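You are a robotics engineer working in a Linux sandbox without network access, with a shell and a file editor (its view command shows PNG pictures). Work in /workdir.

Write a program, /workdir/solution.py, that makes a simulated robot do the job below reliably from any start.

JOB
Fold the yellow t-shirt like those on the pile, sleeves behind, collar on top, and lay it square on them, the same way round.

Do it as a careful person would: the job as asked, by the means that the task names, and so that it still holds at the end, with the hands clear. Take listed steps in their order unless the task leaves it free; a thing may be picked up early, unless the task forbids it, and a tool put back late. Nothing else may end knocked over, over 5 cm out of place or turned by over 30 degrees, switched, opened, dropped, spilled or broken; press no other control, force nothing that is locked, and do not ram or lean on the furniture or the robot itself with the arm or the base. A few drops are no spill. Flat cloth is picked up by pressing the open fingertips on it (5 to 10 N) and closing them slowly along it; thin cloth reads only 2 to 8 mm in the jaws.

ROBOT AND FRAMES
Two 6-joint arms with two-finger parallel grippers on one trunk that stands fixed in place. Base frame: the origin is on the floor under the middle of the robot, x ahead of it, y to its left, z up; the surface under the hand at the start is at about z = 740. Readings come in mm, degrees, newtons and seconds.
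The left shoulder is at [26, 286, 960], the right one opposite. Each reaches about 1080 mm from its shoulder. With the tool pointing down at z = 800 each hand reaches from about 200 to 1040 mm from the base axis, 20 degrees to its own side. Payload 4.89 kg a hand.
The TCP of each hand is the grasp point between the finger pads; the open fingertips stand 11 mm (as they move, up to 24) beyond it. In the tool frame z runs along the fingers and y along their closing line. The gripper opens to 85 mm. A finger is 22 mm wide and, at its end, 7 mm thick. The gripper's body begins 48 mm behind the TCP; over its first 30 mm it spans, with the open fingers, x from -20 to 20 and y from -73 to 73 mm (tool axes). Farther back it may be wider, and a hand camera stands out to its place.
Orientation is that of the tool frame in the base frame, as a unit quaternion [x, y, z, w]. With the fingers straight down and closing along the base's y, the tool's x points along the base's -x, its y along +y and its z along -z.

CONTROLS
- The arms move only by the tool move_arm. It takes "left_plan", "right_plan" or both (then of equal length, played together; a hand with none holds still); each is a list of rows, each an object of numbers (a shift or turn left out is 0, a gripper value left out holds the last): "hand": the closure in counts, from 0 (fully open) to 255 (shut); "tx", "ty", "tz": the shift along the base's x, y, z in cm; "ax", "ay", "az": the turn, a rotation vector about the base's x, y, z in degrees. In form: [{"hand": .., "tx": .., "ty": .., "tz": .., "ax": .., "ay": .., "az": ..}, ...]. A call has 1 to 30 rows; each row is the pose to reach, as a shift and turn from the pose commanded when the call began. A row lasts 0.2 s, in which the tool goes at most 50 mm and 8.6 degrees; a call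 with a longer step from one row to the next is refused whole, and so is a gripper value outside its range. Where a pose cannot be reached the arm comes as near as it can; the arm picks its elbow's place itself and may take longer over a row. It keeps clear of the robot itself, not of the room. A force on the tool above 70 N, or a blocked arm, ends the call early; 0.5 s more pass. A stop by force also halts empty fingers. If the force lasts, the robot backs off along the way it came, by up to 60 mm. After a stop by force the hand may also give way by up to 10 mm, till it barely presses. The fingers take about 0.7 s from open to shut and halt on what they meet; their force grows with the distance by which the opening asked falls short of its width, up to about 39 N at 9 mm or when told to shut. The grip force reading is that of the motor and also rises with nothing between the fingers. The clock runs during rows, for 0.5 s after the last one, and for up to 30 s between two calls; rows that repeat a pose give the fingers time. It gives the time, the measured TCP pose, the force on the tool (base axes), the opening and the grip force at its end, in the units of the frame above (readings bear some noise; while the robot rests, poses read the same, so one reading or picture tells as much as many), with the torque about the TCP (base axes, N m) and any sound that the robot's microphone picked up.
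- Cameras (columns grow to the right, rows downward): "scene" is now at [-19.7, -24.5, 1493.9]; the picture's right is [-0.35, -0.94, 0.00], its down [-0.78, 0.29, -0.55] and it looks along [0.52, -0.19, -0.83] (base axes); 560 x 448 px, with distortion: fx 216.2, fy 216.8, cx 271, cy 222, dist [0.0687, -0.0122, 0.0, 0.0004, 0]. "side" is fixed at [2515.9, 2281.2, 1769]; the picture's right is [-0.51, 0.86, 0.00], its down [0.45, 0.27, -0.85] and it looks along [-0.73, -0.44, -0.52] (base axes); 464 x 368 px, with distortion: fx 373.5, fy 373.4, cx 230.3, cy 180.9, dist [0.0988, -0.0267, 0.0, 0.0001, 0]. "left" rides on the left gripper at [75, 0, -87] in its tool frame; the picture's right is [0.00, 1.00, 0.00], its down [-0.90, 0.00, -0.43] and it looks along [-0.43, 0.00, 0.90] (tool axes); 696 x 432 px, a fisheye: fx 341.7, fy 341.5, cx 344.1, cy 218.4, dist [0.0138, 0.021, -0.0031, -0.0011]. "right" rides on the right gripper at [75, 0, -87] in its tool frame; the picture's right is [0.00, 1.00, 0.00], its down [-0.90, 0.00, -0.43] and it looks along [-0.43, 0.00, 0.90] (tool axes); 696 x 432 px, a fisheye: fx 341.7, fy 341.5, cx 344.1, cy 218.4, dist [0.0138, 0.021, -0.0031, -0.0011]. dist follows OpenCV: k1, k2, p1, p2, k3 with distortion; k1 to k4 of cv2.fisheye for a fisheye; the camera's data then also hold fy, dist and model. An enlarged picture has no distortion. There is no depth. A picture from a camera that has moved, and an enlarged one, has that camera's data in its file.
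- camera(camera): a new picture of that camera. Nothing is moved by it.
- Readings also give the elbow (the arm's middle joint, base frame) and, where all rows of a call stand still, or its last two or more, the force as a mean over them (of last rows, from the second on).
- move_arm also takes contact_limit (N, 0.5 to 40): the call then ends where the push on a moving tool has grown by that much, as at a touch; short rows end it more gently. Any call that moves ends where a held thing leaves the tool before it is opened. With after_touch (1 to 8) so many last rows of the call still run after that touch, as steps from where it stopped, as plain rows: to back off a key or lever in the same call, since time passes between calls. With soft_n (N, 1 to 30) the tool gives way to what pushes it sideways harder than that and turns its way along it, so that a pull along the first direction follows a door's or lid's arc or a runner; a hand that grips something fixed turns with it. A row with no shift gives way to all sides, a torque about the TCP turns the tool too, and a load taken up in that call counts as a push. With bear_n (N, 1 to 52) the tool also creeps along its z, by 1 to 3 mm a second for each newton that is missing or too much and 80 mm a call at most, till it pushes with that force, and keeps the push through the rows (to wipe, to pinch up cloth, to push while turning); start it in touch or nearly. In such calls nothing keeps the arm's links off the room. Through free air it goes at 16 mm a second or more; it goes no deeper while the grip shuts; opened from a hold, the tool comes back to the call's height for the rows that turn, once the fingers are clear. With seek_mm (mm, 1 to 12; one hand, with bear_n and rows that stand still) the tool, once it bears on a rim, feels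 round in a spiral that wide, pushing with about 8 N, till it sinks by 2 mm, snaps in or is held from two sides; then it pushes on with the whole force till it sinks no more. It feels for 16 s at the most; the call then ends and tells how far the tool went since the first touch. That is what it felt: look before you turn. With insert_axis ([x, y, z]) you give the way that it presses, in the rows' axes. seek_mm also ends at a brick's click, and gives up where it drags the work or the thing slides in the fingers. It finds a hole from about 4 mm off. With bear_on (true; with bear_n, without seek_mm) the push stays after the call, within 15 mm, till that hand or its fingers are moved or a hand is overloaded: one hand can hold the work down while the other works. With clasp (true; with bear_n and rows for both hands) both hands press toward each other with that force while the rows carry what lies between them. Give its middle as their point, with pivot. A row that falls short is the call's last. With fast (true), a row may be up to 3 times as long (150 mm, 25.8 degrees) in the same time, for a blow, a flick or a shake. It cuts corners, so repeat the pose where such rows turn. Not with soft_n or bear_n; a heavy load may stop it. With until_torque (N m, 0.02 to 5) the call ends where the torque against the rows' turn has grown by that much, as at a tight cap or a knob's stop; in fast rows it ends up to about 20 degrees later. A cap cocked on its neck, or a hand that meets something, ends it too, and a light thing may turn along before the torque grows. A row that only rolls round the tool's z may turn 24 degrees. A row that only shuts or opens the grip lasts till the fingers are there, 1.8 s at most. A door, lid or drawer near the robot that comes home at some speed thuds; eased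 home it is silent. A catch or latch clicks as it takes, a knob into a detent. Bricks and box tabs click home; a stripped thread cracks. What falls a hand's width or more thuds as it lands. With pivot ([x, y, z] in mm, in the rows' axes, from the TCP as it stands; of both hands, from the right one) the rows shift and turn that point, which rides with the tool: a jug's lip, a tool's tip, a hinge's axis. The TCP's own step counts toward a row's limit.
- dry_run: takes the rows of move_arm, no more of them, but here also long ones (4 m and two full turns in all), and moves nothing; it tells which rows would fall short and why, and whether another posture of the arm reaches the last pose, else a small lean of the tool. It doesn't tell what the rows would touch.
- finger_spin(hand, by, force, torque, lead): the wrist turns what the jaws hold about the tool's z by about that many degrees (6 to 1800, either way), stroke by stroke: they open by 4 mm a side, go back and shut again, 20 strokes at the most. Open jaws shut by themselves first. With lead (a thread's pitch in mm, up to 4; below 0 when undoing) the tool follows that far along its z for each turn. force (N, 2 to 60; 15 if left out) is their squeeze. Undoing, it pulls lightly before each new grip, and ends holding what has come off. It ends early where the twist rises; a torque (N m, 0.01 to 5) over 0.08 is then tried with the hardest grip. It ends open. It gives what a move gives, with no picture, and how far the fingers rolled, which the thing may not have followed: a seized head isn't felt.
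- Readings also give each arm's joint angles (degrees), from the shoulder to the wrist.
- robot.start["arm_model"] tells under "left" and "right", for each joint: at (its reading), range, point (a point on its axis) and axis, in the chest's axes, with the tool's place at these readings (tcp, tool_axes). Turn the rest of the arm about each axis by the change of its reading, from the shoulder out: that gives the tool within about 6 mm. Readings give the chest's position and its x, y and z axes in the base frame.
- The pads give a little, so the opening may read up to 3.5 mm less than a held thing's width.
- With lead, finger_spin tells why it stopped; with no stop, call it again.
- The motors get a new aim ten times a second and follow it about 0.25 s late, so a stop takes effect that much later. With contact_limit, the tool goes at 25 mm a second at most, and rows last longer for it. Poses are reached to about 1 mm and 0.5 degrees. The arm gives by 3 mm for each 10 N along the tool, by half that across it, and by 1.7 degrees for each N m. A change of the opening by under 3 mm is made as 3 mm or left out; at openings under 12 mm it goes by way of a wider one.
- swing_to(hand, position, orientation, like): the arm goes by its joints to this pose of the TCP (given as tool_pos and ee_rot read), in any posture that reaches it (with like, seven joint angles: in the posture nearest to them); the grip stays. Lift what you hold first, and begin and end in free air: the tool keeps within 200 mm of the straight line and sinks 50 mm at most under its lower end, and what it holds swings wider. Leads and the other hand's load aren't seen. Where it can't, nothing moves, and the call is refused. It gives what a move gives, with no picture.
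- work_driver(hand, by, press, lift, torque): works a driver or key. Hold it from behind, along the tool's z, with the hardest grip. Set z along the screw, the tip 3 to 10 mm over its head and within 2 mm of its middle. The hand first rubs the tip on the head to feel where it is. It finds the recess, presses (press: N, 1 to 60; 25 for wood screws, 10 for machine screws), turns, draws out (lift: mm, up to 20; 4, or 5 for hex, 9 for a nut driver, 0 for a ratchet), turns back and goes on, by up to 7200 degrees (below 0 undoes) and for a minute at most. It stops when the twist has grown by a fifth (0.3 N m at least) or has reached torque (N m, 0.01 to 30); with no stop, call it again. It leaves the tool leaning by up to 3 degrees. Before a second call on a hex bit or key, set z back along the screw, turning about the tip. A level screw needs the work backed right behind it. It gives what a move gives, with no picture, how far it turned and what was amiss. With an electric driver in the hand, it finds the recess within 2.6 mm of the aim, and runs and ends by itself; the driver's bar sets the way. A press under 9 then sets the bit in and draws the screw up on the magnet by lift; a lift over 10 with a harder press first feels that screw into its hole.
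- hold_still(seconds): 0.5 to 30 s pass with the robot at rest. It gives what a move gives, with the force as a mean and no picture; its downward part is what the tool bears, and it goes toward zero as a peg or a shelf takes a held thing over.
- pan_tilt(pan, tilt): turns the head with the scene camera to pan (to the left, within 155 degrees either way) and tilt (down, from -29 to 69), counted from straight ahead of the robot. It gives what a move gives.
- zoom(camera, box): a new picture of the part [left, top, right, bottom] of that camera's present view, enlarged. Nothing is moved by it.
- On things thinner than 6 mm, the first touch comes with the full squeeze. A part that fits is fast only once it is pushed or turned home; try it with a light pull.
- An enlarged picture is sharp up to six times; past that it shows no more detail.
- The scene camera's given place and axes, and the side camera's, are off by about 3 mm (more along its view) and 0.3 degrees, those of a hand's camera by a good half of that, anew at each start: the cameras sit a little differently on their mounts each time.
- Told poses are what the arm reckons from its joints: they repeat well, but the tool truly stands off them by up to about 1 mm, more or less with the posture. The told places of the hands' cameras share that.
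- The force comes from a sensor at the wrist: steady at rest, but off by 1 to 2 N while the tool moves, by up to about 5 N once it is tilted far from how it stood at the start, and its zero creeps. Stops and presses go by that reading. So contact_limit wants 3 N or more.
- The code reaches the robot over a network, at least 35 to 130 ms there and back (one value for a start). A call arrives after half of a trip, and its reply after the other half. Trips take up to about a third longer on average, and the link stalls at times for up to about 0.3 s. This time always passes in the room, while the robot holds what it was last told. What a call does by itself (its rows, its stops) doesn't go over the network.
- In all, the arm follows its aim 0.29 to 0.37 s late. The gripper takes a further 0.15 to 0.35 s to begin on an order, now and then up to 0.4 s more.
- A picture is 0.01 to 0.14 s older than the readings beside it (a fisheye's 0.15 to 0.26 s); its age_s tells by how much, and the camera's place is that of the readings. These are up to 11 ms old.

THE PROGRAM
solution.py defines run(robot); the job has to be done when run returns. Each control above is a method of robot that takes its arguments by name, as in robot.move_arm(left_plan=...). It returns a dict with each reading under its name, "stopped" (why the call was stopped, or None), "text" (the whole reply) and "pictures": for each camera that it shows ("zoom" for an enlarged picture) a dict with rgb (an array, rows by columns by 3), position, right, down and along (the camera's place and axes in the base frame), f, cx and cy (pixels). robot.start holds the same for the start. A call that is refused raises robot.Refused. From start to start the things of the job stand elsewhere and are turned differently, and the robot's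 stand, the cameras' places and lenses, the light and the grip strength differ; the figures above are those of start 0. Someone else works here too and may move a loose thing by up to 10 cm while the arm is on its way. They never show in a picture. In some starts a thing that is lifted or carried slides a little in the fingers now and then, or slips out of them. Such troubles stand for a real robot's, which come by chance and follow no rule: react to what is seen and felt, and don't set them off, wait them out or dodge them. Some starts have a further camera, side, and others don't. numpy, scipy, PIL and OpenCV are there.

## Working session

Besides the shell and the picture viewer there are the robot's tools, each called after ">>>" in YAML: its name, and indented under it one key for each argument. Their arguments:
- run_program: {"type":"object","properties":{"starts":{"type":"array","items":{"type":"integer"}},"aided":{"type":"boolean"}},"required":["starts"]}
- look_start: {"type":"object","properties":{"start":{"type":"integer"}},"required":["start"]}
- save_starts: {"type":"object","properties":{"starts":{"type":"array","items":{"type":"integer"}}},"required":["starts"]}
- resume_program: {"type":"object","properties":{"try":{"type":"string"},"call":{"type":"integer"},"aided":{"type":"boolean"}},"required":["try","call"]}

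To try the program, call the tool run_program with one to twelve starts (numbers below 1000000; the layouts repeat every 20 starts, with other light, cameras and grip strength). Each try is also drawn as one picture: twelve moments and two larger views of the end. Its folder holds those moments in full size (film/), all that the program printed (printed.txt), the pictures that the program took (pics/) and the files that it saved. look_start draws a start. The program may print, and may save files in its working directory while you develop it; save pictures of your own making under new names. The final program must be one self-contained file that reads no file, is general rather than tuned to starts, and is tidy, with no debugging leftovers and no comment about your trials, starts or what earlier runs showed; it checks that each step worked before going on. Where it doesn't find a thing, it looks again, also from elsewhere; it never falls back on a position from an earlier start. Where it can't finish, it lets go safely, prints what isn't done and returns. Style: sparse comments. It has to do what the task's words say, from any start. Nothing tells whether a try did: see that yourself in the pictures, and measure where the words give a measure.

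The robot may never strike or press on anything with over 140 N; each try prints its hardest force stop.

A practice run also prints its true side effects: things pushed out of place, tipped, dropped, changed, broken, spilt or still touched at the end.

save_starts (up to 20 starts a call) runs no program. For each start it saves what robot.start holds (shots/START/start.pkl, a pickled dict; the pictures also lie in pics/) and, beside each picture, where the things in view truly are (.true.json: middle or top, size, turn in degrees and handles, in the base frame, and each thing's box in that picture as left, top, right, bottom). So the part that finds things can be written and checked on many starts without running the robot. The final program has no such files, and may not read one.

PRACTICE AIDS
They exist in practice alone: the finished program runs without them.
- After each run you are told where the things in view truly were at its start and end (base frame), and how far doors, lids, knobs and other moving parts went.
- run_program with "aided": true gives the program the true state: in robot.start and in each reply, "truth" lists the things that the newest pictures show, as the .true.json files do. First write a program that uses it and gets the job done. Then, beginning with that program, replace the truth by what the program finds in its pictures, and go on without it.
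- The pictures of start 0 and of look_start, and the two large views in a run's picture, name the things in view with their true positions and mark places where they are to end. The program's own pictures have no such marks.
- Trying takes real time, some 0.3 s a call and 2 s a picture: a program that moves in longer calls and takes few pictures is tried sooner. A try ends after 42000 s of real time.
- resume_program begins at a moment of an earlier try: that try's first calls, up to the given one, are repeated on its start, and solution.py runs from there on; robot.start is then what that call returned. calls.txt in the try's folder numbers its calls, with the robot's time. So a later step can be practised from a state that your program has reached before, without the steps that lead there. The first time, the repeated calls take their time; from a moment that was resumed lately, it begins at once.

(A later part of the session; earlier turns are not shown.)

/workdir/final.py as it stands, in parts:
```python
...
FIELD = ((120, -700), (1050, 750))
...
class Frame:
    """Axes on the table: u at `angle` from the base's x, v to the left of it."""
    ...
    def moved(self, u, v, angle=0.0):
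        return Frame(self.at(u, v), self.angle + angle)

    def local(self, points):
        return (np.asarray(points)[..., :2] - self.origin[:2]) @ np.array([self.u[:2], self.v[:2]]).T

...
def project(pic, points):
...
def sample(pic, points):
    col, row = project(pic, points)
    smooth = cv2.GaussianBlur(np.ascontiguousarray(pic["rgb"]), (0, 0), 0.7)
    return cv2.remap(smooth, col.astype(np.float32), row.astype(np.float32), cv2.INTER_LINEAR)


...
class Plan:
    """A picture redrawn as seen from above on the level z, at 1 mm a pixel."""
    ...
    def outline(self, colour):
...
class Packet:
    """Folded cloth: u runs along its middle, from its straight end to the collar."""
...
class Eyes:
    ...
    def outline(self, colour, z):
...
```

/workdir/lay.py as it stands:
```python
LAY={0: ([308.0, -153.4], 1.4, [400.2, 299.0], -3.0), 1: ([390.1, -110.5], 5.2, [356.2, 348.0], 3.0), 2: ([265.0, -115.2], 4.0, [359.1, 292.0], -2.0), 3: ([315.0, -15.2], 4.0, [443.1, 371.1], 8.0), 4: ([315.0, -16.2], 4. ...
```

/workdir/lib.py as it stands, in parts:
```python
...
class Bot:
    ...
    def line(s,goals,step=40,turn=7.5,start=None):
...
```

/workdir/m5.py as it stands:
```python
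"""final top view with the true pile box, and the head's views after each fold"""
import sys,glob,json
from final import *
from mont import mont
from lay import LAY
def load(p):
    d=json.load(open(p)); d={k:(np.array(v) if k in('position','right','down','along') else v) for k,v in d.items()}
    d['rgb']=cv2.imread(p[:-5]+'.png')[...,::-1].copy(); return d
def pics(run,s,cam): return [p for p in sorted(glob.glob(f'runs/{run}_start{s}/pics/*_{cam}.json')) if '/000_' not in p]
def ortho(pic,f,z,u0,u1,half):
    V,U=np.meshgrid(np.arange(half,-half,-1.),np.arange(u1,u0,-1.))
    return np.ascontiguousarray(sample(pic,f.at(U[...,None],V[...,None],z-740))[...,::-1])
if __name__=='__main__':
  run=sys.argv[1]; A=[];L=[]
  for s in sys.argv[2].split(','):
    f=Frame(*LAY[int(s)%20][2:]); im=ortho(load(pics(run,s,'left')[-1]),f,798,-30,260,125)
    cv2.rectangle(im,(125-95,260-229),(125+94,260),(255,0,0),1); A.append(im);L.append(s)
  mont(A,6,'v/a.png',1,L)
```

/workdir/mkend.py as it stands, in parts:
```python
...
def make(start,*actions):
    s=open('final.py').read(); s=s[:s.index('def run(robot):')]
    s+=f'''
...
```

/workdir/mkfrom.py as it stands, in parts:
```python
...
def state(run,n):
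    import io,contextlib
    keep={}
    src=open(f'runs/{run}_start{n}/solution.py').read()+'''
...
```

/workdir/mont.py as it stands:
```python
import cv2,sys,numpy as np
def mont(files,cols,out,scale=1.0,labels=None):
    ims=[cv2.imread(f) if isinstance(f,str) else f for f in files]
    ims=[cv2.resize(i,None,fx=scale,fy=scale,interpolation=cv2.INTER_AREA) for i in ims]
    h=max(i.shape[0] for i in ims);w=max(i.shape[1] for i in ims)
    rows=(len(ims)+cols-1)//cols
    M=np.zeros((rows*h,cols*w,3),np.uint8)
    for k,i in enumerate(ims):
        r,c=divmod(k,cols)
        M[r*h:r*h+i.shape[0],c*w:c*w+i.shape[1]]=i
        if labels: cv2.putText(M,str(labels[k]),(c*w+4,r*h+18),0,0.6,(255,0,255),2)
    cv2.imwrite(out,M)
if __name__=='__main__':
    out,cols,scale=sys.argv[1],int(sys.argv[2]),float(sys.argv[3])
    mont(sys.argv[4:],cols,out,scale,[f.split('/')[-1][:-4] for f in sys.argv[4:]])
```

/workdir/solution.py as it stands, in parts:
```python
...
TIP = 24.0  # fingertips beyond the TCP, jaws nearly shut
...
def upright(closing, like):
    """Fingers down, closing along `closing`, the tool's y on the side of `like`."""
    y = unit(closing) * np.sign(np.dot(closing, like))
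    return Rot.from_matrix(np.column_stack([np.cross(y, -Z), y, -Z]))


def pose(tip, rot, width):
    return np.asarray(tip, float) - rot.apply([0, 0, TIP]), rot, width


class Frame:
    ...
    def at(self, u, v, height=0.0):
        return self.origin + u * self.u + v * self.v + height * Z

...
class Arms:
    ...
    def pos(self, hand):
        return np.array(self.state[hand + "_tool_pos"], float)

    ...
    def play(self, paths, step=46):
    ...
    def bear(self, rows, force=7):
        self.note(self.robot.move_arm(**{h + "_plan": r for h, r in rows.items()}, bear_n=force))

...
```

View /workdir/v/a.png

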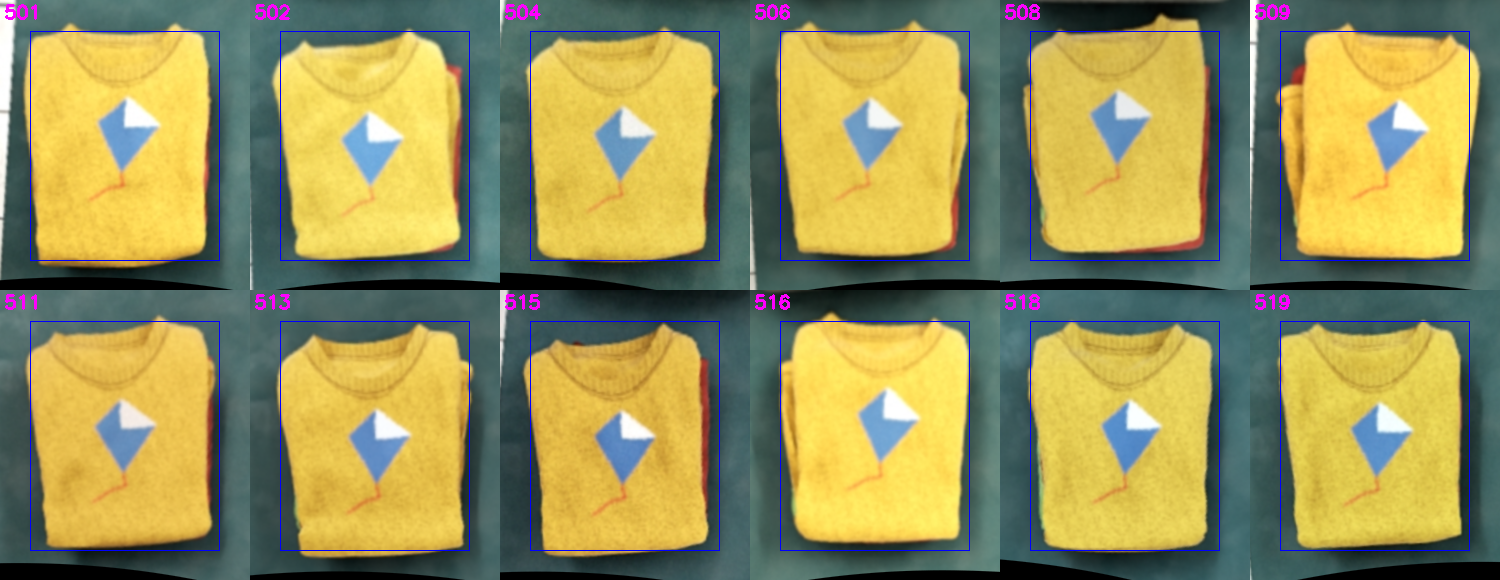

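```bash
cd /workdir && python3 m12.py 055:401,402,403,406,408,409,410,411,413,417,418 059:400,404,405,407,412,414,416,419,435,455,475,495 044:221,222,228,229,230,235,237,238,303,306,307,311 2>&1 | cut -c1-170; cat mkfrom.py; cat mkend.py; tail -42 runs/063_start509/calls.txt | cut -c1-150
```

```text
401 strip w [163 161 163 164 162] hem slant -0.6 collar -8 | fold slant -0.7 mid [ 0 -2 -4] | final box 188 median 173 out 5 10 collar off -10
402 strip w [151 155 161 167 168] hem slant 0.6 collar 7 | fold slant -2.6 mid [2 3 7] | final box 184 median 168 out 11 5 collar off 3
403 strip w [168 167 166 167 170] hem slant 3.8 collar 4 | fold slant -3.8 mid [2 3 6] | final box 190 median 177 out 7 6 collar off -13
406 strip w [164 166 165 167 166] hem slant 0.4 collar 5 | fold slant 1.4 mid [ 4  1 -1] | final box 186 median 174 out 8 4 collar off -4
408 strip w [169 166 166 167 168] hem slant 1.3 collar 3 | fold slant -8.1 mid [ 2  5 11] | final box 185 median 170 out 10 5 collar off -5
409 strip w [159 161 160 164 162] hem slant 3.2 collar 8 | fold slant -1.2 mid [2 2 4] | final box 199 median 185 out 6 8 collar off 3
410 strip w [166 165 164 165 162] hem slant -0.1 collar -4 | fold slant -0.2 mid [2 1 0] | final box 191 median 173 out 15 3 collar off -3
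411 strip w [160 161 164 163 160] hem slant 0.3 collar -5 | fold slant -2.1 mid [ 1 -2  0] | final box 183 median 175 out 6 2 collar off 12
413 strip w [171 170 167 169 170] hem slant -0.7 collar -1 | fold slant 2.2 mid [ 0 -1 -3] | final box 206 median 185 out 11 10 collar off 6
417 strip w [165 161 165 167 170] hem slant -2.1 collar 4 | fold slant -2.4 mid [ 0  5 11] | final box 188 median 177 out 5 6 collar off 1
418 strip w [175 169 166 167 166] hem slant 1.5 collar 3 | fold slant -0.6 mid [2 2 3] | final box 188 median 177 out 8 3 collar off 17
400 strip w [166 166 167 168 167] hem slant -1.2 collar -2 | fold slant -5.6 mid [-1  3 11] | final box 191 median 176 out 10 5 collar off 1
404 strip w [166 166 167 170 177] hem slant 0.5 collar 5 | fold slant -1.6 mid [2 1 0] | final box 197 median 182 out 9 6 collar off 2
405 strip w [153 156 160 166 172] hem slant 0.4 collar 0 | fold slant -2.5 mid [6 5 8] | final box 185 median 174 out 8 3 collar off 14
407 strip w [165 166 164 166 166] hem slant 0.4 collar 4 | fold slant -1.6 mid [6 6 7] | final box 190 median 179 out 6 5 collar off -15
412 strip w [167 164 166 163 157] hem slant -1.2 collar -4 | fold slant 1.2 mid [ 2  0 -2] | final box 190 median 177 out 8 5 collar off -9
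414 strip w [155 158 163 169 171] hem slant 0.9 collar 6 | fold slant -2.0 mid [1 4 7] | final box 198 median 180 out 12 6 collar off -1
416 strip w [160 159 163 167 165] hem slant -0.8 collar 9 | fold slant -2.5 mid [ 4  7 10] | final box 194 median 180 out 5 9 collar off -2
419 strip w [161 164 163 162 161] hem slant 2.4 collar 5 | fold slant -3.9 mid [0 2 5] | final box 193 median 178 out 10 5 collar off -10
435 strip w [154 157 157 158 160] hem slant -0.3 collar 3 | fold slant -0.9 mid [3 3 2] | final box 182 median 170 out 9 3 collar off -2
455 strip w [155 157 159 161 164] hem slant 1.9 collar 9 | fold slant -3.2 mid [-1  4  9] | final box 186 median 173 out 10 3 collar off 8
475 strip w [156 160 164 167 168] hem slant 0.4 collar 7 | fold slant -0.7 mid [3 7 9] | final box 191 median 179 out 9 3 collar off 4
495 strip w [149 156 157 163 167] hem slant 1.4 collar 3 | fold slant -4.1 mid [1 5 8] | final box 184 median 173 out 6 5 collar off 4
221 strip w [168 164 166 163 160] hem slant -3.1 collar -5 | fold slant 4.8 mid [ 1 -2 -8] | final box 191 median 175 out 9 7 collar off 1
222 strip w [158 164 161 162 165] hem slant 3.2 collar 9 | fold slant -0.5 mid [ 5  0 -2] | final box 188 median 174 out 11 3 collar off -12
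228 strip w [164 164 167 169 170] hem slant 5.2 collar 10 | fold slant -0.5 mid [3 1 1] | final box 205 median 187 out 12 6 collar off 2
229 strip w [154 155 158 166 167] hem slant -0.5 collar 3 | fold slant -3.4 mid [ 2  5 10] | final box 182 median 168 out 8 6 collar off -4
230 strip w [169 164 164 163 163] hem slant -1.0 collar -6 | fold slant 0.3 mid [-1 -3 -5] | final box 186 median 175 out 9 2 collar off 9
235 strip w [164 166 165 166 165] hem slant 0.8 collar 4 | fold slant -3.0 mid [3 4 5] | final box 189 median 174 out 10 5 collar off -7
237 strip w [163 165 162 165 166] hem slant 0.6 collar 6 | fold slant -1.4 mid [2 2 3] | final box 193 median 176 out 10 7 collar off 0
238 strip w [171 168 165 165 163] hem slant 1.0 collar 7 | fold slant -1.6 mid [4 1 1] | final box 181 median 170 out 5 6 collar off 9
303 strip w [154 155 159 161 166] hem slant 0.5 collar 6 | fold slant -0.0 mid [3 3 3] | final box 187 median 172 out 7 8 collar off -2
306 strip w [158 162 161 162 164] hem slant -1.8 collar 2 | fold slant -4.0 mid [2 2 3] | final box 184 median 172 out 7 5 collar off 3
307 strip w [155 156 157 161 164] hem slant 1.5 collar 9 | fold slant -2.4 mid [4 3 5] | final box 182 median 166 out 9 7 collar off 0
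311 strip w [163 161 164 167 166] hem slant -0.5 collar -6 | fold slant -4.7 mid [1 5 9] | final box 195 median 182 out 9 4 collar off -7
"""solution.py = final.py, going on from the packet's pinch of an earlier try (its pile and packet are read from that try's pictures)"""
import sys,pickle,numpy as np,replay,importlib
def state(run,n):
    import io,contextlib
    keep={}
    src=open(f'runs/{run}_start{n}/solution.py').read()+'''
_p=Job.pinch
def _pinch(self,grips,outline):
    import sys,builtins
    if sys._getframe(1).f_code.co_name=="stack":
        builtins.KEPT=(self.pile.outline.tolist(),float(self.pile_height),outline.tolist(),float(self.frame.angle)); raise Trouble("kept")
    return _p(self,grips,outline)
Job.pinch=_pinch
'''
    open('/tmp/_keep.py','w').write(src)
    with contextlib.redirect_stdout(io.StringIO()): replay.go(run,n,'/tmp/_keep.py')
    import builtins; return builtins.KEPT
def make(run,n,extra=''):
    s=open('final.py').read(); s=s[:s.index('def run(robot):')]
    s+=f'''
KEPT={state(run,n)!r}
_note=Arms.note
def note(self,reply):
    r=_note(self,reply)
    if "left_tool_pos" in reply and self.holding(): print(*["%s %.1f/%.1f"%(h[0],reply[h+"_grip_width"],reply[h+"_gripper_force"]) for h in HANDS],reply["clock"],reply.get("stopped") or "")
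    return r
Arms.note=note
{extra}
def run(robot):
    job=Job(robot); job.pile=Packet(np.array(KEPT[0])); job.pile_height=KEPT[1]; job.eyes.pan=0
    packet=Packet(np.array(KEPT[2]),KEPT[3]+180); job.frame=packet.frame.moved(packet.length,0,180)
    def once(name,value=None):
        def f(*a): delattr(job,name); return value
        setattr(job,name,f)
    once("measure_pile"); once("find_packet",packet); once("pinch")
    try:
        job.attempt(job.stack); job.arms.park(); job.pat_flat(); job.check_result(); job.arms.park()
    except Trouble as e: print("Stopped",e); job.let_go()
'''
    open('solution.py','w').write(s)
"""writes solution.py = final.py with run() replaced by: stereo of the finished pile, then each action + stereo"""
from lay import LAY
def make(start,*actions):
    s=open('final.py').read(); s=s[:s.index('def run(robot):')]
    s+=f'''
def stereo(job,f):
    a,r=job.arms,job.arms.robot
    m=f.at(115,0,55)
    for side in (-70,0):
        a.play({{"left":[(np.array([m[0]+15,m[1]+side,TABLE+345]),DOWN,85)]}}); a.settle()
        p=a.note(r.camera(camera="left"))["pictures"]["left"]; col,row=project(p,m)
        r.zoom(camera="left",box=[int(col-135),max(0,int(row-135)),int(col+135),int(row+135)])
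    a.park()
    p=a.note(r.camera(camera="scene"))["pictures"]["scene"]; col,row=project(p,m)
    r.zoom(camera="scene",box=[int(col-50),int(row-46),int(col+50),int(row+46)])
def run(robot):
    job=Job(robot); a=job.arms; f=Frame(*{LAY[start%20][2:]!r})
    stereo(job,f)
'''
    for act in actions: s+=act.rstrip()+'\n    a.park(); stereo(job,f)\n'
    open('solution.py','w').write(s)
def stroke(p,q,h,hand="left",step=20,width=0):
    return f'''
    p,q=f.at({p[0]},{p[1]},42+{h}),f.at({q[0]},{q[1]},42+{h}); rot=upright(q-p,f.v+0.1*f.u)
    a.play({{"{hand}":[pose(p+70*Z,rot,{width})]}})
    a.play({{"{hand}":[pose(x,rot,{width}) for x in (p,p)]}},{step}); print(a.state["{hand}_force"])
    a.play({{"{hand}":[pose(x,rot,{width}) for x in (q,q+70*Z)]}},{step})
'''
def pats(places,width=70,force=4,hand="left"):
    return f'''
    rot=upright(f.v,f.v)
    for u,v in {places!r}:
        a.play({{"{hand}":[pose(f.at(u,v,42+z),rot,{width}) for z in (55,55,14)]}})
        a.bear({{"{hand}":[{{"tz":0.0}}]*4}},{force}); print(u,v,a.state["{hand}_force"],round(a.pos("{hand}")[2]-782-TIP,1))
        a.play({{"{hand}":[pose(f.at(u,v,42+55),rot,{width})]}},25)
'''
def pats2(places,width=40,force=5,rows=5,hand="left"):
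    return f'''
    rot=upright(f.v,f.v)
    for u,v in {places!r}:
        a.play({{"{hand}":[pose(f.at(u,v,42+z),rot,{width}) for z in (55,55,30,15)]}})
        a.bear({{"{hand}":[{{"tz":0.0}}]*{rows}}},{force}); print(u,v,a.state["{hand}_force"][2],round(a.pos("{hand}")[2]-782-TIP,1),end=" | ")
        a.play({{"{hand}":[pose(f.at(u,v,42+55),rot,{width})]}},25)
'''
A=[pats2([(160,0),(125,0),(90,0),(55,0)]),pats2([(145,35),(145,-35),(55,-35),(55,35)])]
104 109.5 s hold_still
105 109.6 s camera
106 109.7 s dry_run
107 109.8 s dry_run
108 114.1 s move_arm
109 114.2 s dry_run
110 117.9 s move_arm
111 118.0 s dry_run
112 120.8 s move_arm
113 120.8 s dry_run
114 124.6 s move_arm
115 125.9 s move_arm
116 127.0 s hold_still
117 127.0 s camera
118 129.4 s move_arm
119 131.3 s move_arm
120 132.4 s move_arm
121 134.0 s move_arm
122 135.9 s move_arm
123 137.0 s move_arm
124 138.6 s move_arm
125 140.5 s move_arm
126 141.6 s move_arm
127 143.2 s move_arm
128 145.1 s move_arm
129 146.2 s move_arm
130 148.2 s move_arm
131 150.1 s move_arm
132 151.2 s move_arm
133 152.9 s move_arm
134 154.9 s move_arm
135 156.0 s move_arm
136 157.8 s move_arm
137 159.7 s move_arm
138 160.8 s move_arm
139 162.5 s move_arm
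140 164.5 s move_arm
141 165.6 s move_arm
142 167.5 s move_arm
143 168.6 s hold_still
144 168.6 s camera
145 170.0 s move_arm
```

```bash
cd /workdir && cat > w3.py <<'EOF'
from m5 import *
A=[];L=[]
for run,ss in [a.split(':') for a in sys.argv[1:]]:
  for s in ss.split(','):
    f=Frame(*LAY[int(s)%20][2:]); im=ortho(load(pics(run,s,'left')[-1]),f,798,-30,260,125)
    cv2.rectangle(im,(125-95,260-229),(125+94,260),(255,0,0),1); A.append(im);L.append(s)
mont(A,8,'v/a.png',0.9,L)
EOF
python3 w3.py 055:401,402,403,406,408,409,410,411,413,417,418 059:400,404,405,407,412,414,416,419,435,455,475,495
```

```text
(no output)
```

View /workdir/v/a.png

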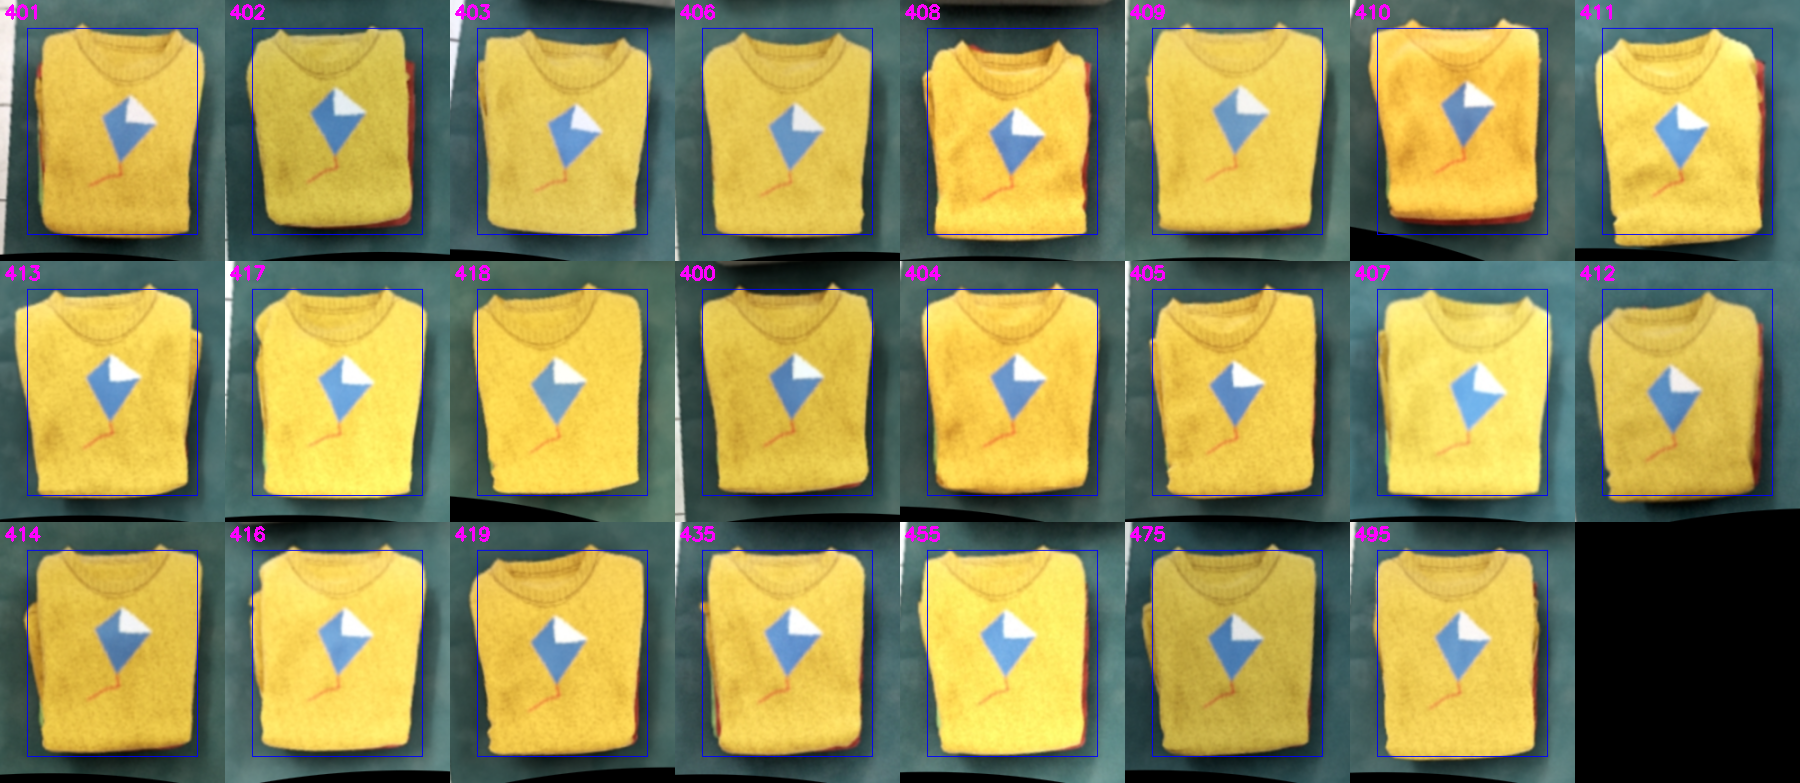

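```bash
cd /workdir && cat >> mkend.py <<'EOF'
def nudge(u,v,dv,force=2,width=40,hand="left"):
    return f'''
    rot=upright(f.v,f.v)
    a.play({{"{hand}":[pose(f.at({u},{v},42+z),rot,{width}) for z in (60,60,32,18)]}})
    a.bear({{"{hand}":[{{"tz":0.0}}]*6}},{force}); print(a.state["{hand}_force"],round(a.pos("{hand}")[2]-782-TIP,1))
    a.bear({{"{hand}":[{{"tx":float(f.v[0]*{dv}*t/10),"ty":float(f.v[1]*{dv}*t/10)}} for t in np.arange(1,7)/6]}},{force}); print(a.state["{hand}_force"],round(a.pos("{hand}")[2]-782-TIP,1))
    a.play({{"{hand}":[(a.pos("{hand}")+z*Z,rot,{width}) for z in (15,60)]}},25)
'''
EOF
python3 -c "
import mkend
mkend.make(509,mkend.nudge(165,-10,14,2))
"; tail -22 solution.py
```

```text
def stereo(job,f):
    a,r=job.arms,job.arms.robot
    m=f.at(115,0,55)
    for side in (-70,0):
        a.play({"left":[(np.array([m[0]+15,m[1]+side,TABLE+345]),DOWN,85)]}); a.settle()
        p=a.note(r.camera(camera="left"))["pictures"]["left"]; col,row=project(p,m)
        r.zoom(camera="left",box=[int(col-135),max(0,int(row-135)),int(col+135),int(row+135)])
    a.park()
    p=a.note(r.camera(camera="scene"))["pictures"]["scene"]; col,row=project(p,m)
    r.zoom(camera="scene",box=[int(col-50),int(row-46),int(col+50),int(row+46)])
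def run(robot):
    job=Job(robot); a=job.arms; f=Frame(*([509.1, 390.0], 2.0))
    stereo(job,f)

    rot=upright(f.v,f.v)
    a.play({"left":[pose(f.at(165,-10,42+z),rot,40) for z in (60,60,32,18)]})
    a.bear({"left":[{"tz":0.0}]*6},2); print(a.state["left_force"],round(a.pos("left")[2]-782-TIP,1))
    a.bear({"left":[{"tx":float(f.v[0]*14*t/10),"ty":float(f.v[1]*14*t/10)} for t in np.arange(1,7)/6]},2); print(a.state["left_force"],round(a.pos("left")[2]-782-TIP,1))
    a.play({"left":[(a.pos("left")+z*Z,rot,40) for z in (15,60)]},25)
    a.park(); stereo(job,f)
```

>>> resume_program:
  try: "063_start509"
  call: 145

```text
start 509: the program ran to its end; ended at 192 s after 27 calls; force stops 0; side effects: none; picture: runs/064_start509/film.png
truly, at the start (base frame, mm): yellow t-shirt middle [634.0, 0.0, 742.0], its own corners (two of the hem, then the upper outer ends) [[853.0, 182.0, 742.0], [877.0, -150.0, 742.0], [537.0, -260.0, 743.0], [502.0, 243.0, 743.0]], the middle of its top edge [432.0, -15.0, 742.0], 100% lying open; jar clip middle [538.0, -414.0, 760.0], turned -84.0 degrees; jam jar middle [693.0, -409.0, 773.0], turned -90.0 degrees; jam jar middle [614.0, -452.0, 773.0], turned -90.0 degrees; folded t-shirt middle [623.0, 394.0, 771.0], turned -88.0 degrees; folded t-shirt middle [634.0, 399.0, 750.0], turned -90.0 degrees; jar clip middle [459.0, -462.0, 760.0], turned -97.0 degrees; jam jar middle [693.0, -495.0, 773.0], turned -90.0 degrees; jar clip middle [538.0, -510.0, 760.0], turned -94.0 degrees; jam jar middle [614.0, -538.0, 773.0], turned -90.0 degrees; jar clip middle [459.0, -558.0, 760.0], turned -87.0 degrees; jam jar middle [693.0, -581.0, 773.0], turned -90.0 degrees; jar clip middle [538.0, -606.0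, 760.0], turned -81.0 degrees
truly, at the end (base frame, mm): yellow t-shirt middle [617.0, 391.0, 794.0], its own corners (two of the hem, then the upper outer ends) [[691.0, 453.0, 786.0], [693.0, 346.0, 788.0], [668.0, 443.0, 796.0], [675.0, 326.0, 798.0]], the middle of its top edge [743.0, 381.0, 777.0], 28% lying open; folded t-shirt middle [623.0, 394.0, 771.0], turned -88.0 degrees; jam jar middle [693.0, -409.0, 773.0], turned -90.0 degrees; jam jar middle [614.0, -452.0, 773.0], turned -90.0 degrees; jar clip middle [538.0, -414.0, 760.0], turned -84.0 degrees; folded t-shirt middle [634.0, 399.0, 750.0], turned -90.0 degrees; jam jar middle [693.0, -495.0, 773.0], turned -90.0 degrees; jar clip middle [538.0, -510.0, 760.0], turned -94.0 degrees; jar clip middle [459.0, -462.0, 760.0], turned -97.0 degrees; jam jar middle [614.0, -538.0, 773.0], turned -90.0 degrees; jam jar middle [693.0, -581.0, 773.0], turned -90.0 degrees; jar clip middle [459.0, -558.0, 760.0], turned -87.0 degrees; jar clip middle [538.0, -606.0, 760.0], turned -81.0 degrees; washing basket middle [940.0, 365.0, 777.0], turned -88.0 degrees
[-0.1, -0.6, 0.8] 14.2
[0.0, -0.9, 0.3] 12.0
```

```bash
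cd /workdir && cat > w4.py <<'EOF'
"""top views of a resumed experiment: python3 w4.py RUN START"""
from m5 import *
run,s=sys.argv[1:3]; f=Frame(*LAY[int(s)%20][2:]); Zs=pics(run,s,'zoom'); A=[]
def big(pic):
    V,U=np.meshgrid(np.arange(135,-135,-.6),np.arange(260,-30,-.6))
    return np.ascontiguousarray(sample(pic,f.at(U[...,None],V[...,None],56))[...,::-1])
for p in Zs[1::3]: A.append(big(load(p)))
mont(A,4,'v/b.png',1)
EOF
python3 w4.py 064 509
```

```text
(no output)
```

View /workdir/v/b.png

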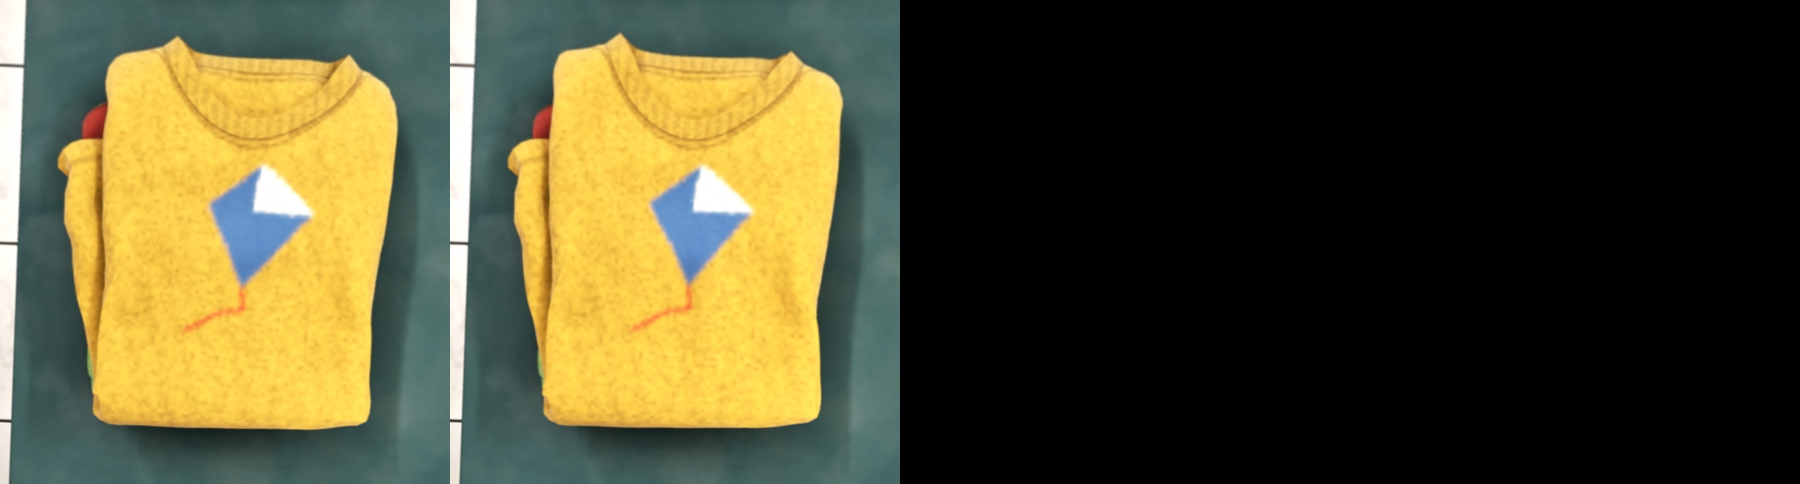

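```bash
cd /workdir && python3 -c "
import mkend
mkend.make(509,mkend.nudge(200,40,18,4),mkend.nudge(150,45,16,4),mkend.nudge(200,-50,14,4))
"
```

```text
(no output)
```

>>> resume_program:
  try: "063_start509"
  call: 145

```text
start 509: the program ran to its end; ended at 224 s after 59 calls; force stops 0; side effects: none; picture: runs/065_start509/film.png
truly, at the start (base frame, mm): yellow t-shirt middle [634.0, 0.0, 742.0], its own corners (two of the hem, then the upper outer ends) [[853.0, 182.0, 742.0], [877.0, -150.0, 742.0], [537.0, -260.0, 743.0], [502.0, 243.0, 743.0]], the middle of its top edge [432.0, -15.0, 742.0], 100% lying open; jar clip middle [538.0, -414.0, 760.0], turned -84.0 degrees; jam jar middle [693.0, -409.0, 773.0], turned -90.0 degrees; jam jar middle [614.0, -452.0, 773.0], turned -90.0 degrees; folded t-shirt middle [623.0, 394.0, 771.0], turned -88.0 degrees; folded t-shirt middle [634.0, 399.0, 750.0], turned -90.0 degrees; jar clip middle [459.0, -462.0, 760.0], turned -97.0 degrees; jam jar middle [693.0, -495.0, 773.0], turned -90.0 degrees; jar clip middle [538.0, -510.0, 760.0], turned -94.0 degrees; jam jar middle [614.0, -538.0, 773.0], turned -90.0 degrees; jar clip middle [459.0, -558.0, 760.0], turned -87.0 degrees; jam jar middle [693.0, -581.0, 773.0], turned -90.0 degrees; jar clip middle [538.0, -606.0, 760.0], turned -81.0 degrees
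truly, at the end (base frame, mm): yellow t-shirt middle [619.0, 396.0, 794.0], its own corners (two of the hem, then the upper outer ends) [[691.0, 460.0, 786.0], [695.0, 354.0, 785.0], [667.0, 450.0, 796.0], [678.0, 332.0, 796.0]], the middle of its top edge [745.0, 394.0, 775.0], 28% lying open; folded t-shirt middle [623.0, 395.0, 771.0], turned -86.0 degrees; jam jar middle [693.0, -409.0, 773.0], turned -90.0 degrees; jam jar middle [614.0, -452.0, 773.0], turned -90.0 degrees; jar clip middle [538.0, -414.0, 760.0], turned -84.0 degrees; folded t-shirt middle [636.0, 401.0, 750.0], turned -89.0 degrees; jam jar middle [693.0, -495.0, 773.0], turned -90.0 degrees; jar clip middle [538.0, -510.0, 760.0], turned -94.0 degrees; jar clip middle [459.0, -462.0, 760.0], turned -97.0 degrees; jam jar middle [614.0, -538.0, 773.0], turned -90.0 degrees; jam jar middle [693.0, -581.0, 773.0], turned -90.0 degrees; jar clip middle [459.0, -558.0, 760.0], turned -87.0 degrees; jar clip middle [538.0, -606.0, 760.0], turned -81.0 degrees; washing basket middle [940.0, 365.0, 777.0], turned -88.0 degrees
[0.2, -0.3, 0.2] 8.4
[-0.6, -1.7, 4.4] 1.2
[0.0, -0.5, 1.2] 9.9
[0.3, -2.3, 2.5] 7.4
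[0.0, -0.2, 0.8] 8.9
[-0.3, -2.3, 4.0] 1.9
```

```bash
cd /workdir && python3 w4.py 065 509
```

```text
(no output)
```

View /workdir/v/b.png

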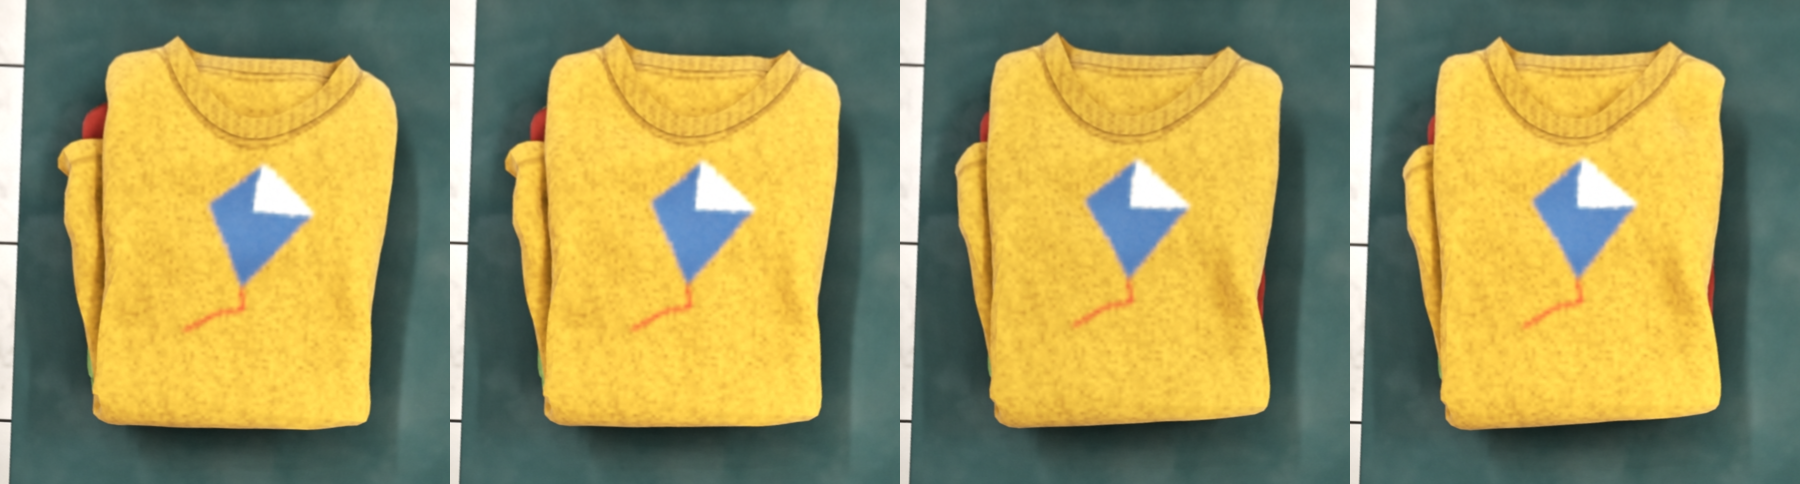

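```bash
cd /workdir && cp final.py solution.py && cmp solution.py runs/063_start509/solution.py && echo same && cat > w5.py <<'EOF'
"""packet on the table, hanging view and result: python3 w5.py RUN:a,b ..."""
from m5 import *
rows=[]
for run,ss in [a.split(':') for a in sys.argv[1:]]:
  for s in ss.split(','):
    ok=[]
    for z in map(load,pics(run,s,'zoom')):
        try: o=Plan(z,746,*FIELD).outline('yellow'); ok.append((z,o,cv2.contourArea(o.astype('f4')),np.ptp(o,axis=0)))
        except Unclear: pass
    z,o,_,_=[x for x in ok if x[3][0]<300 and x[2]>30000][-1]
    pk=Packet(o,180+LAY[int(s)%20][1]); g=pk.frame.moved(pk.length,0,180)
    a=ortho(z,g,752,-25,265,125)
    sc=load(pics(run,s,'scene')[-1]); c,r=project(sc,g.at(200,0,170)); c,r=int(c),int(r)
    b=cv2.resize(np.ascontiguousarray(sc['rgb'][r-58:r+58,c-50:c+50,::-1]),(250,290),interpolation=cv2.INTER_CUBIC)
    e=ortho(load(pics(run,s,'left')[-1]),Frame(*LAY[int(s)%20][2:]),798,-30,260,125)
    col=np.vstack([a,b,e]); cv2.putText(col,s,(4,18),0,0.6,(255,0,255),2); rows.append(col)
cv2.imwrite('v/b.png',np.hstack(rows))
EOF
python3 w5.py 063:509,506,502,516,519 059:414 055:413
```

```text
same
```

View /workdir/v/b.png

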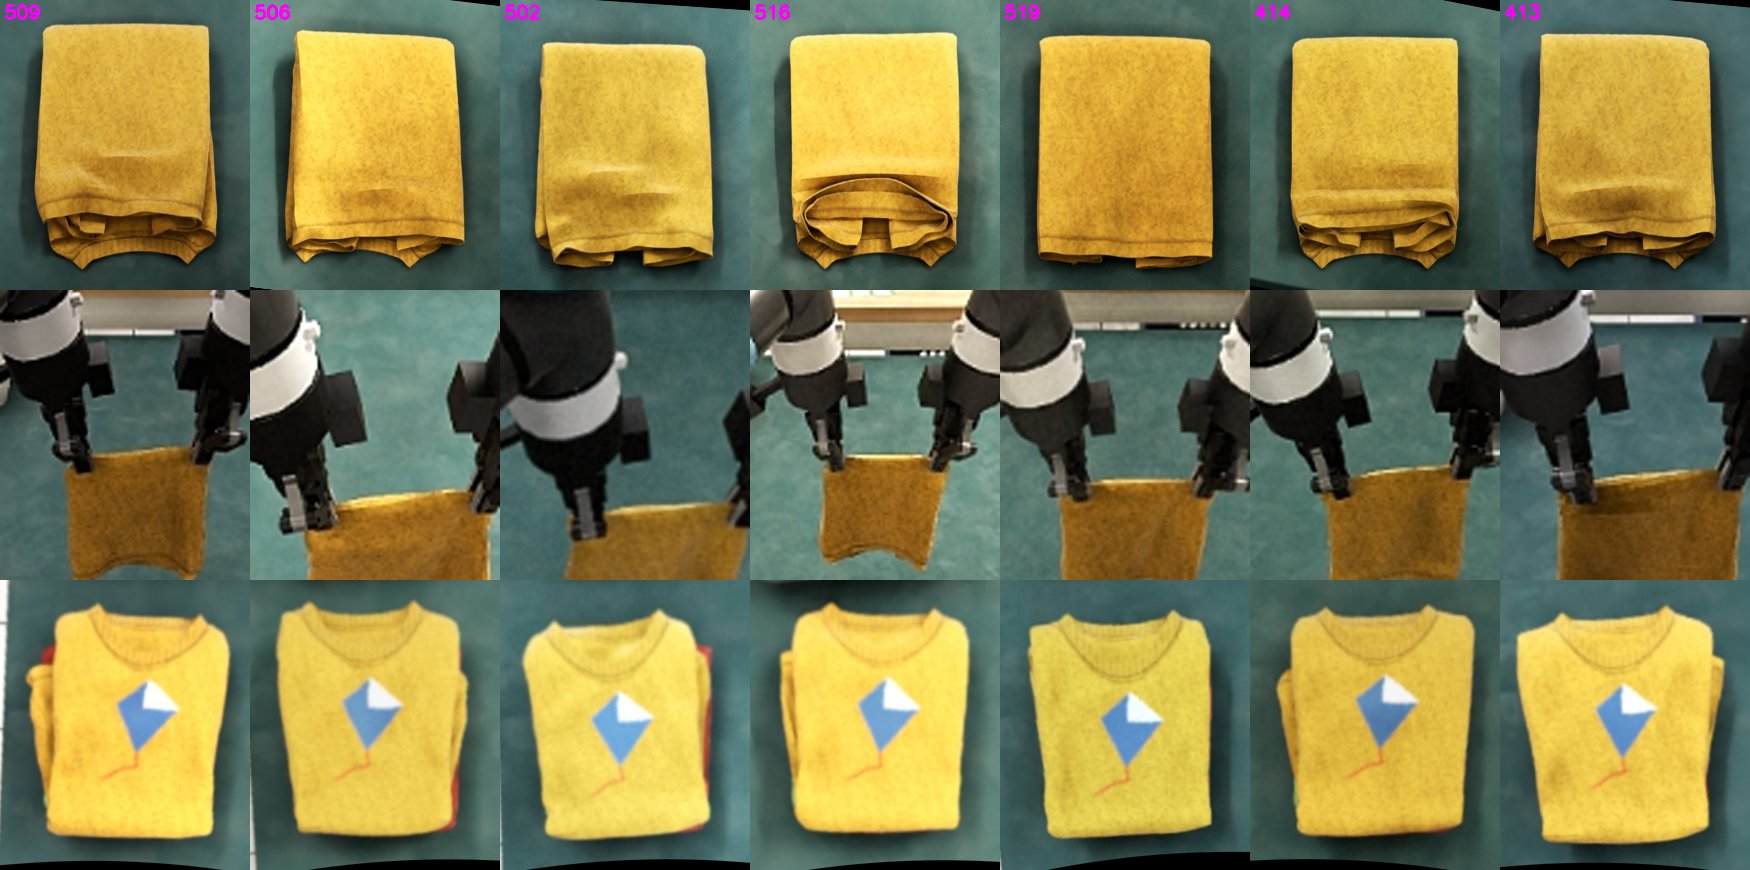

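```bash
cd /workdir && cat > w6.py <<'EOF'
"""strip and packet in the strip's frame"""
from m5 import *
rows=[]
for run,ss in [a.split(':') for a in sys.argv[1:]]:
  for s in ss.split(','):
    ok=[]
    for z in map(load,pics(run,s,'zoom')):
        try: o=Plan(z,745,*FIELD).outline('yellow'); ok.append((z,o,cv2.contourArea(o.astype('f4')),np.ptp(o,axis=0)))
        except Unclear: pass
    z,o,_,_=[x for x in ok if x[3][1]<330 and x[3][0]>400][-1]
    st=Packet(o,180+LAY[int(s)%20][1]); g=st.frame.moved(st.length,0,180)
    u,v=g.local(o).T
    print(s,[int(round((v[np.abs(u-x)<3].max()+v[np.abs(u-x)<3].min())/2)) for x in(30,60,130,230,330,400,430)])
    a=ortho(z,g,747,-20,470,110)
    z=[x for x in ok if x[3][0]<300 and x[2]>30000][-1][0]
    b=ortho(z,g,752,-20,260,110)
    col=np.vstack([a,b])
    for x in (110-82,110+82): cv2.line(col,(x,0),(x,2000),(255,0,0),1)
    cv2.putText(col,s,(4,18),0,0.6,(255,0,255),2); rows.append(col)
cv2.imwrite('v/b.png',np.hstack(rows))
EOF
python3 w6.py 063:509,506,502,516,519,508 059:414 055:413
```

```text
509 [2, 1, 0, 0, 0, 1, 2]
506 [3, 1, 0, 0, 0, 0, 0]
502 [3, 2, 0, -1, 0, 1, 1]
516 [3, 2, 0, 0, 0, 1, 1]
519 [4, 3, 1, 0, 0, 0, 0]
508 [2, 1, 1, 0, 0, 0, 0]
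414 [3, 1, 0, 0, 0, 0, 0]
413 [1, 1, 0, 0, 0, 0, -1]
```

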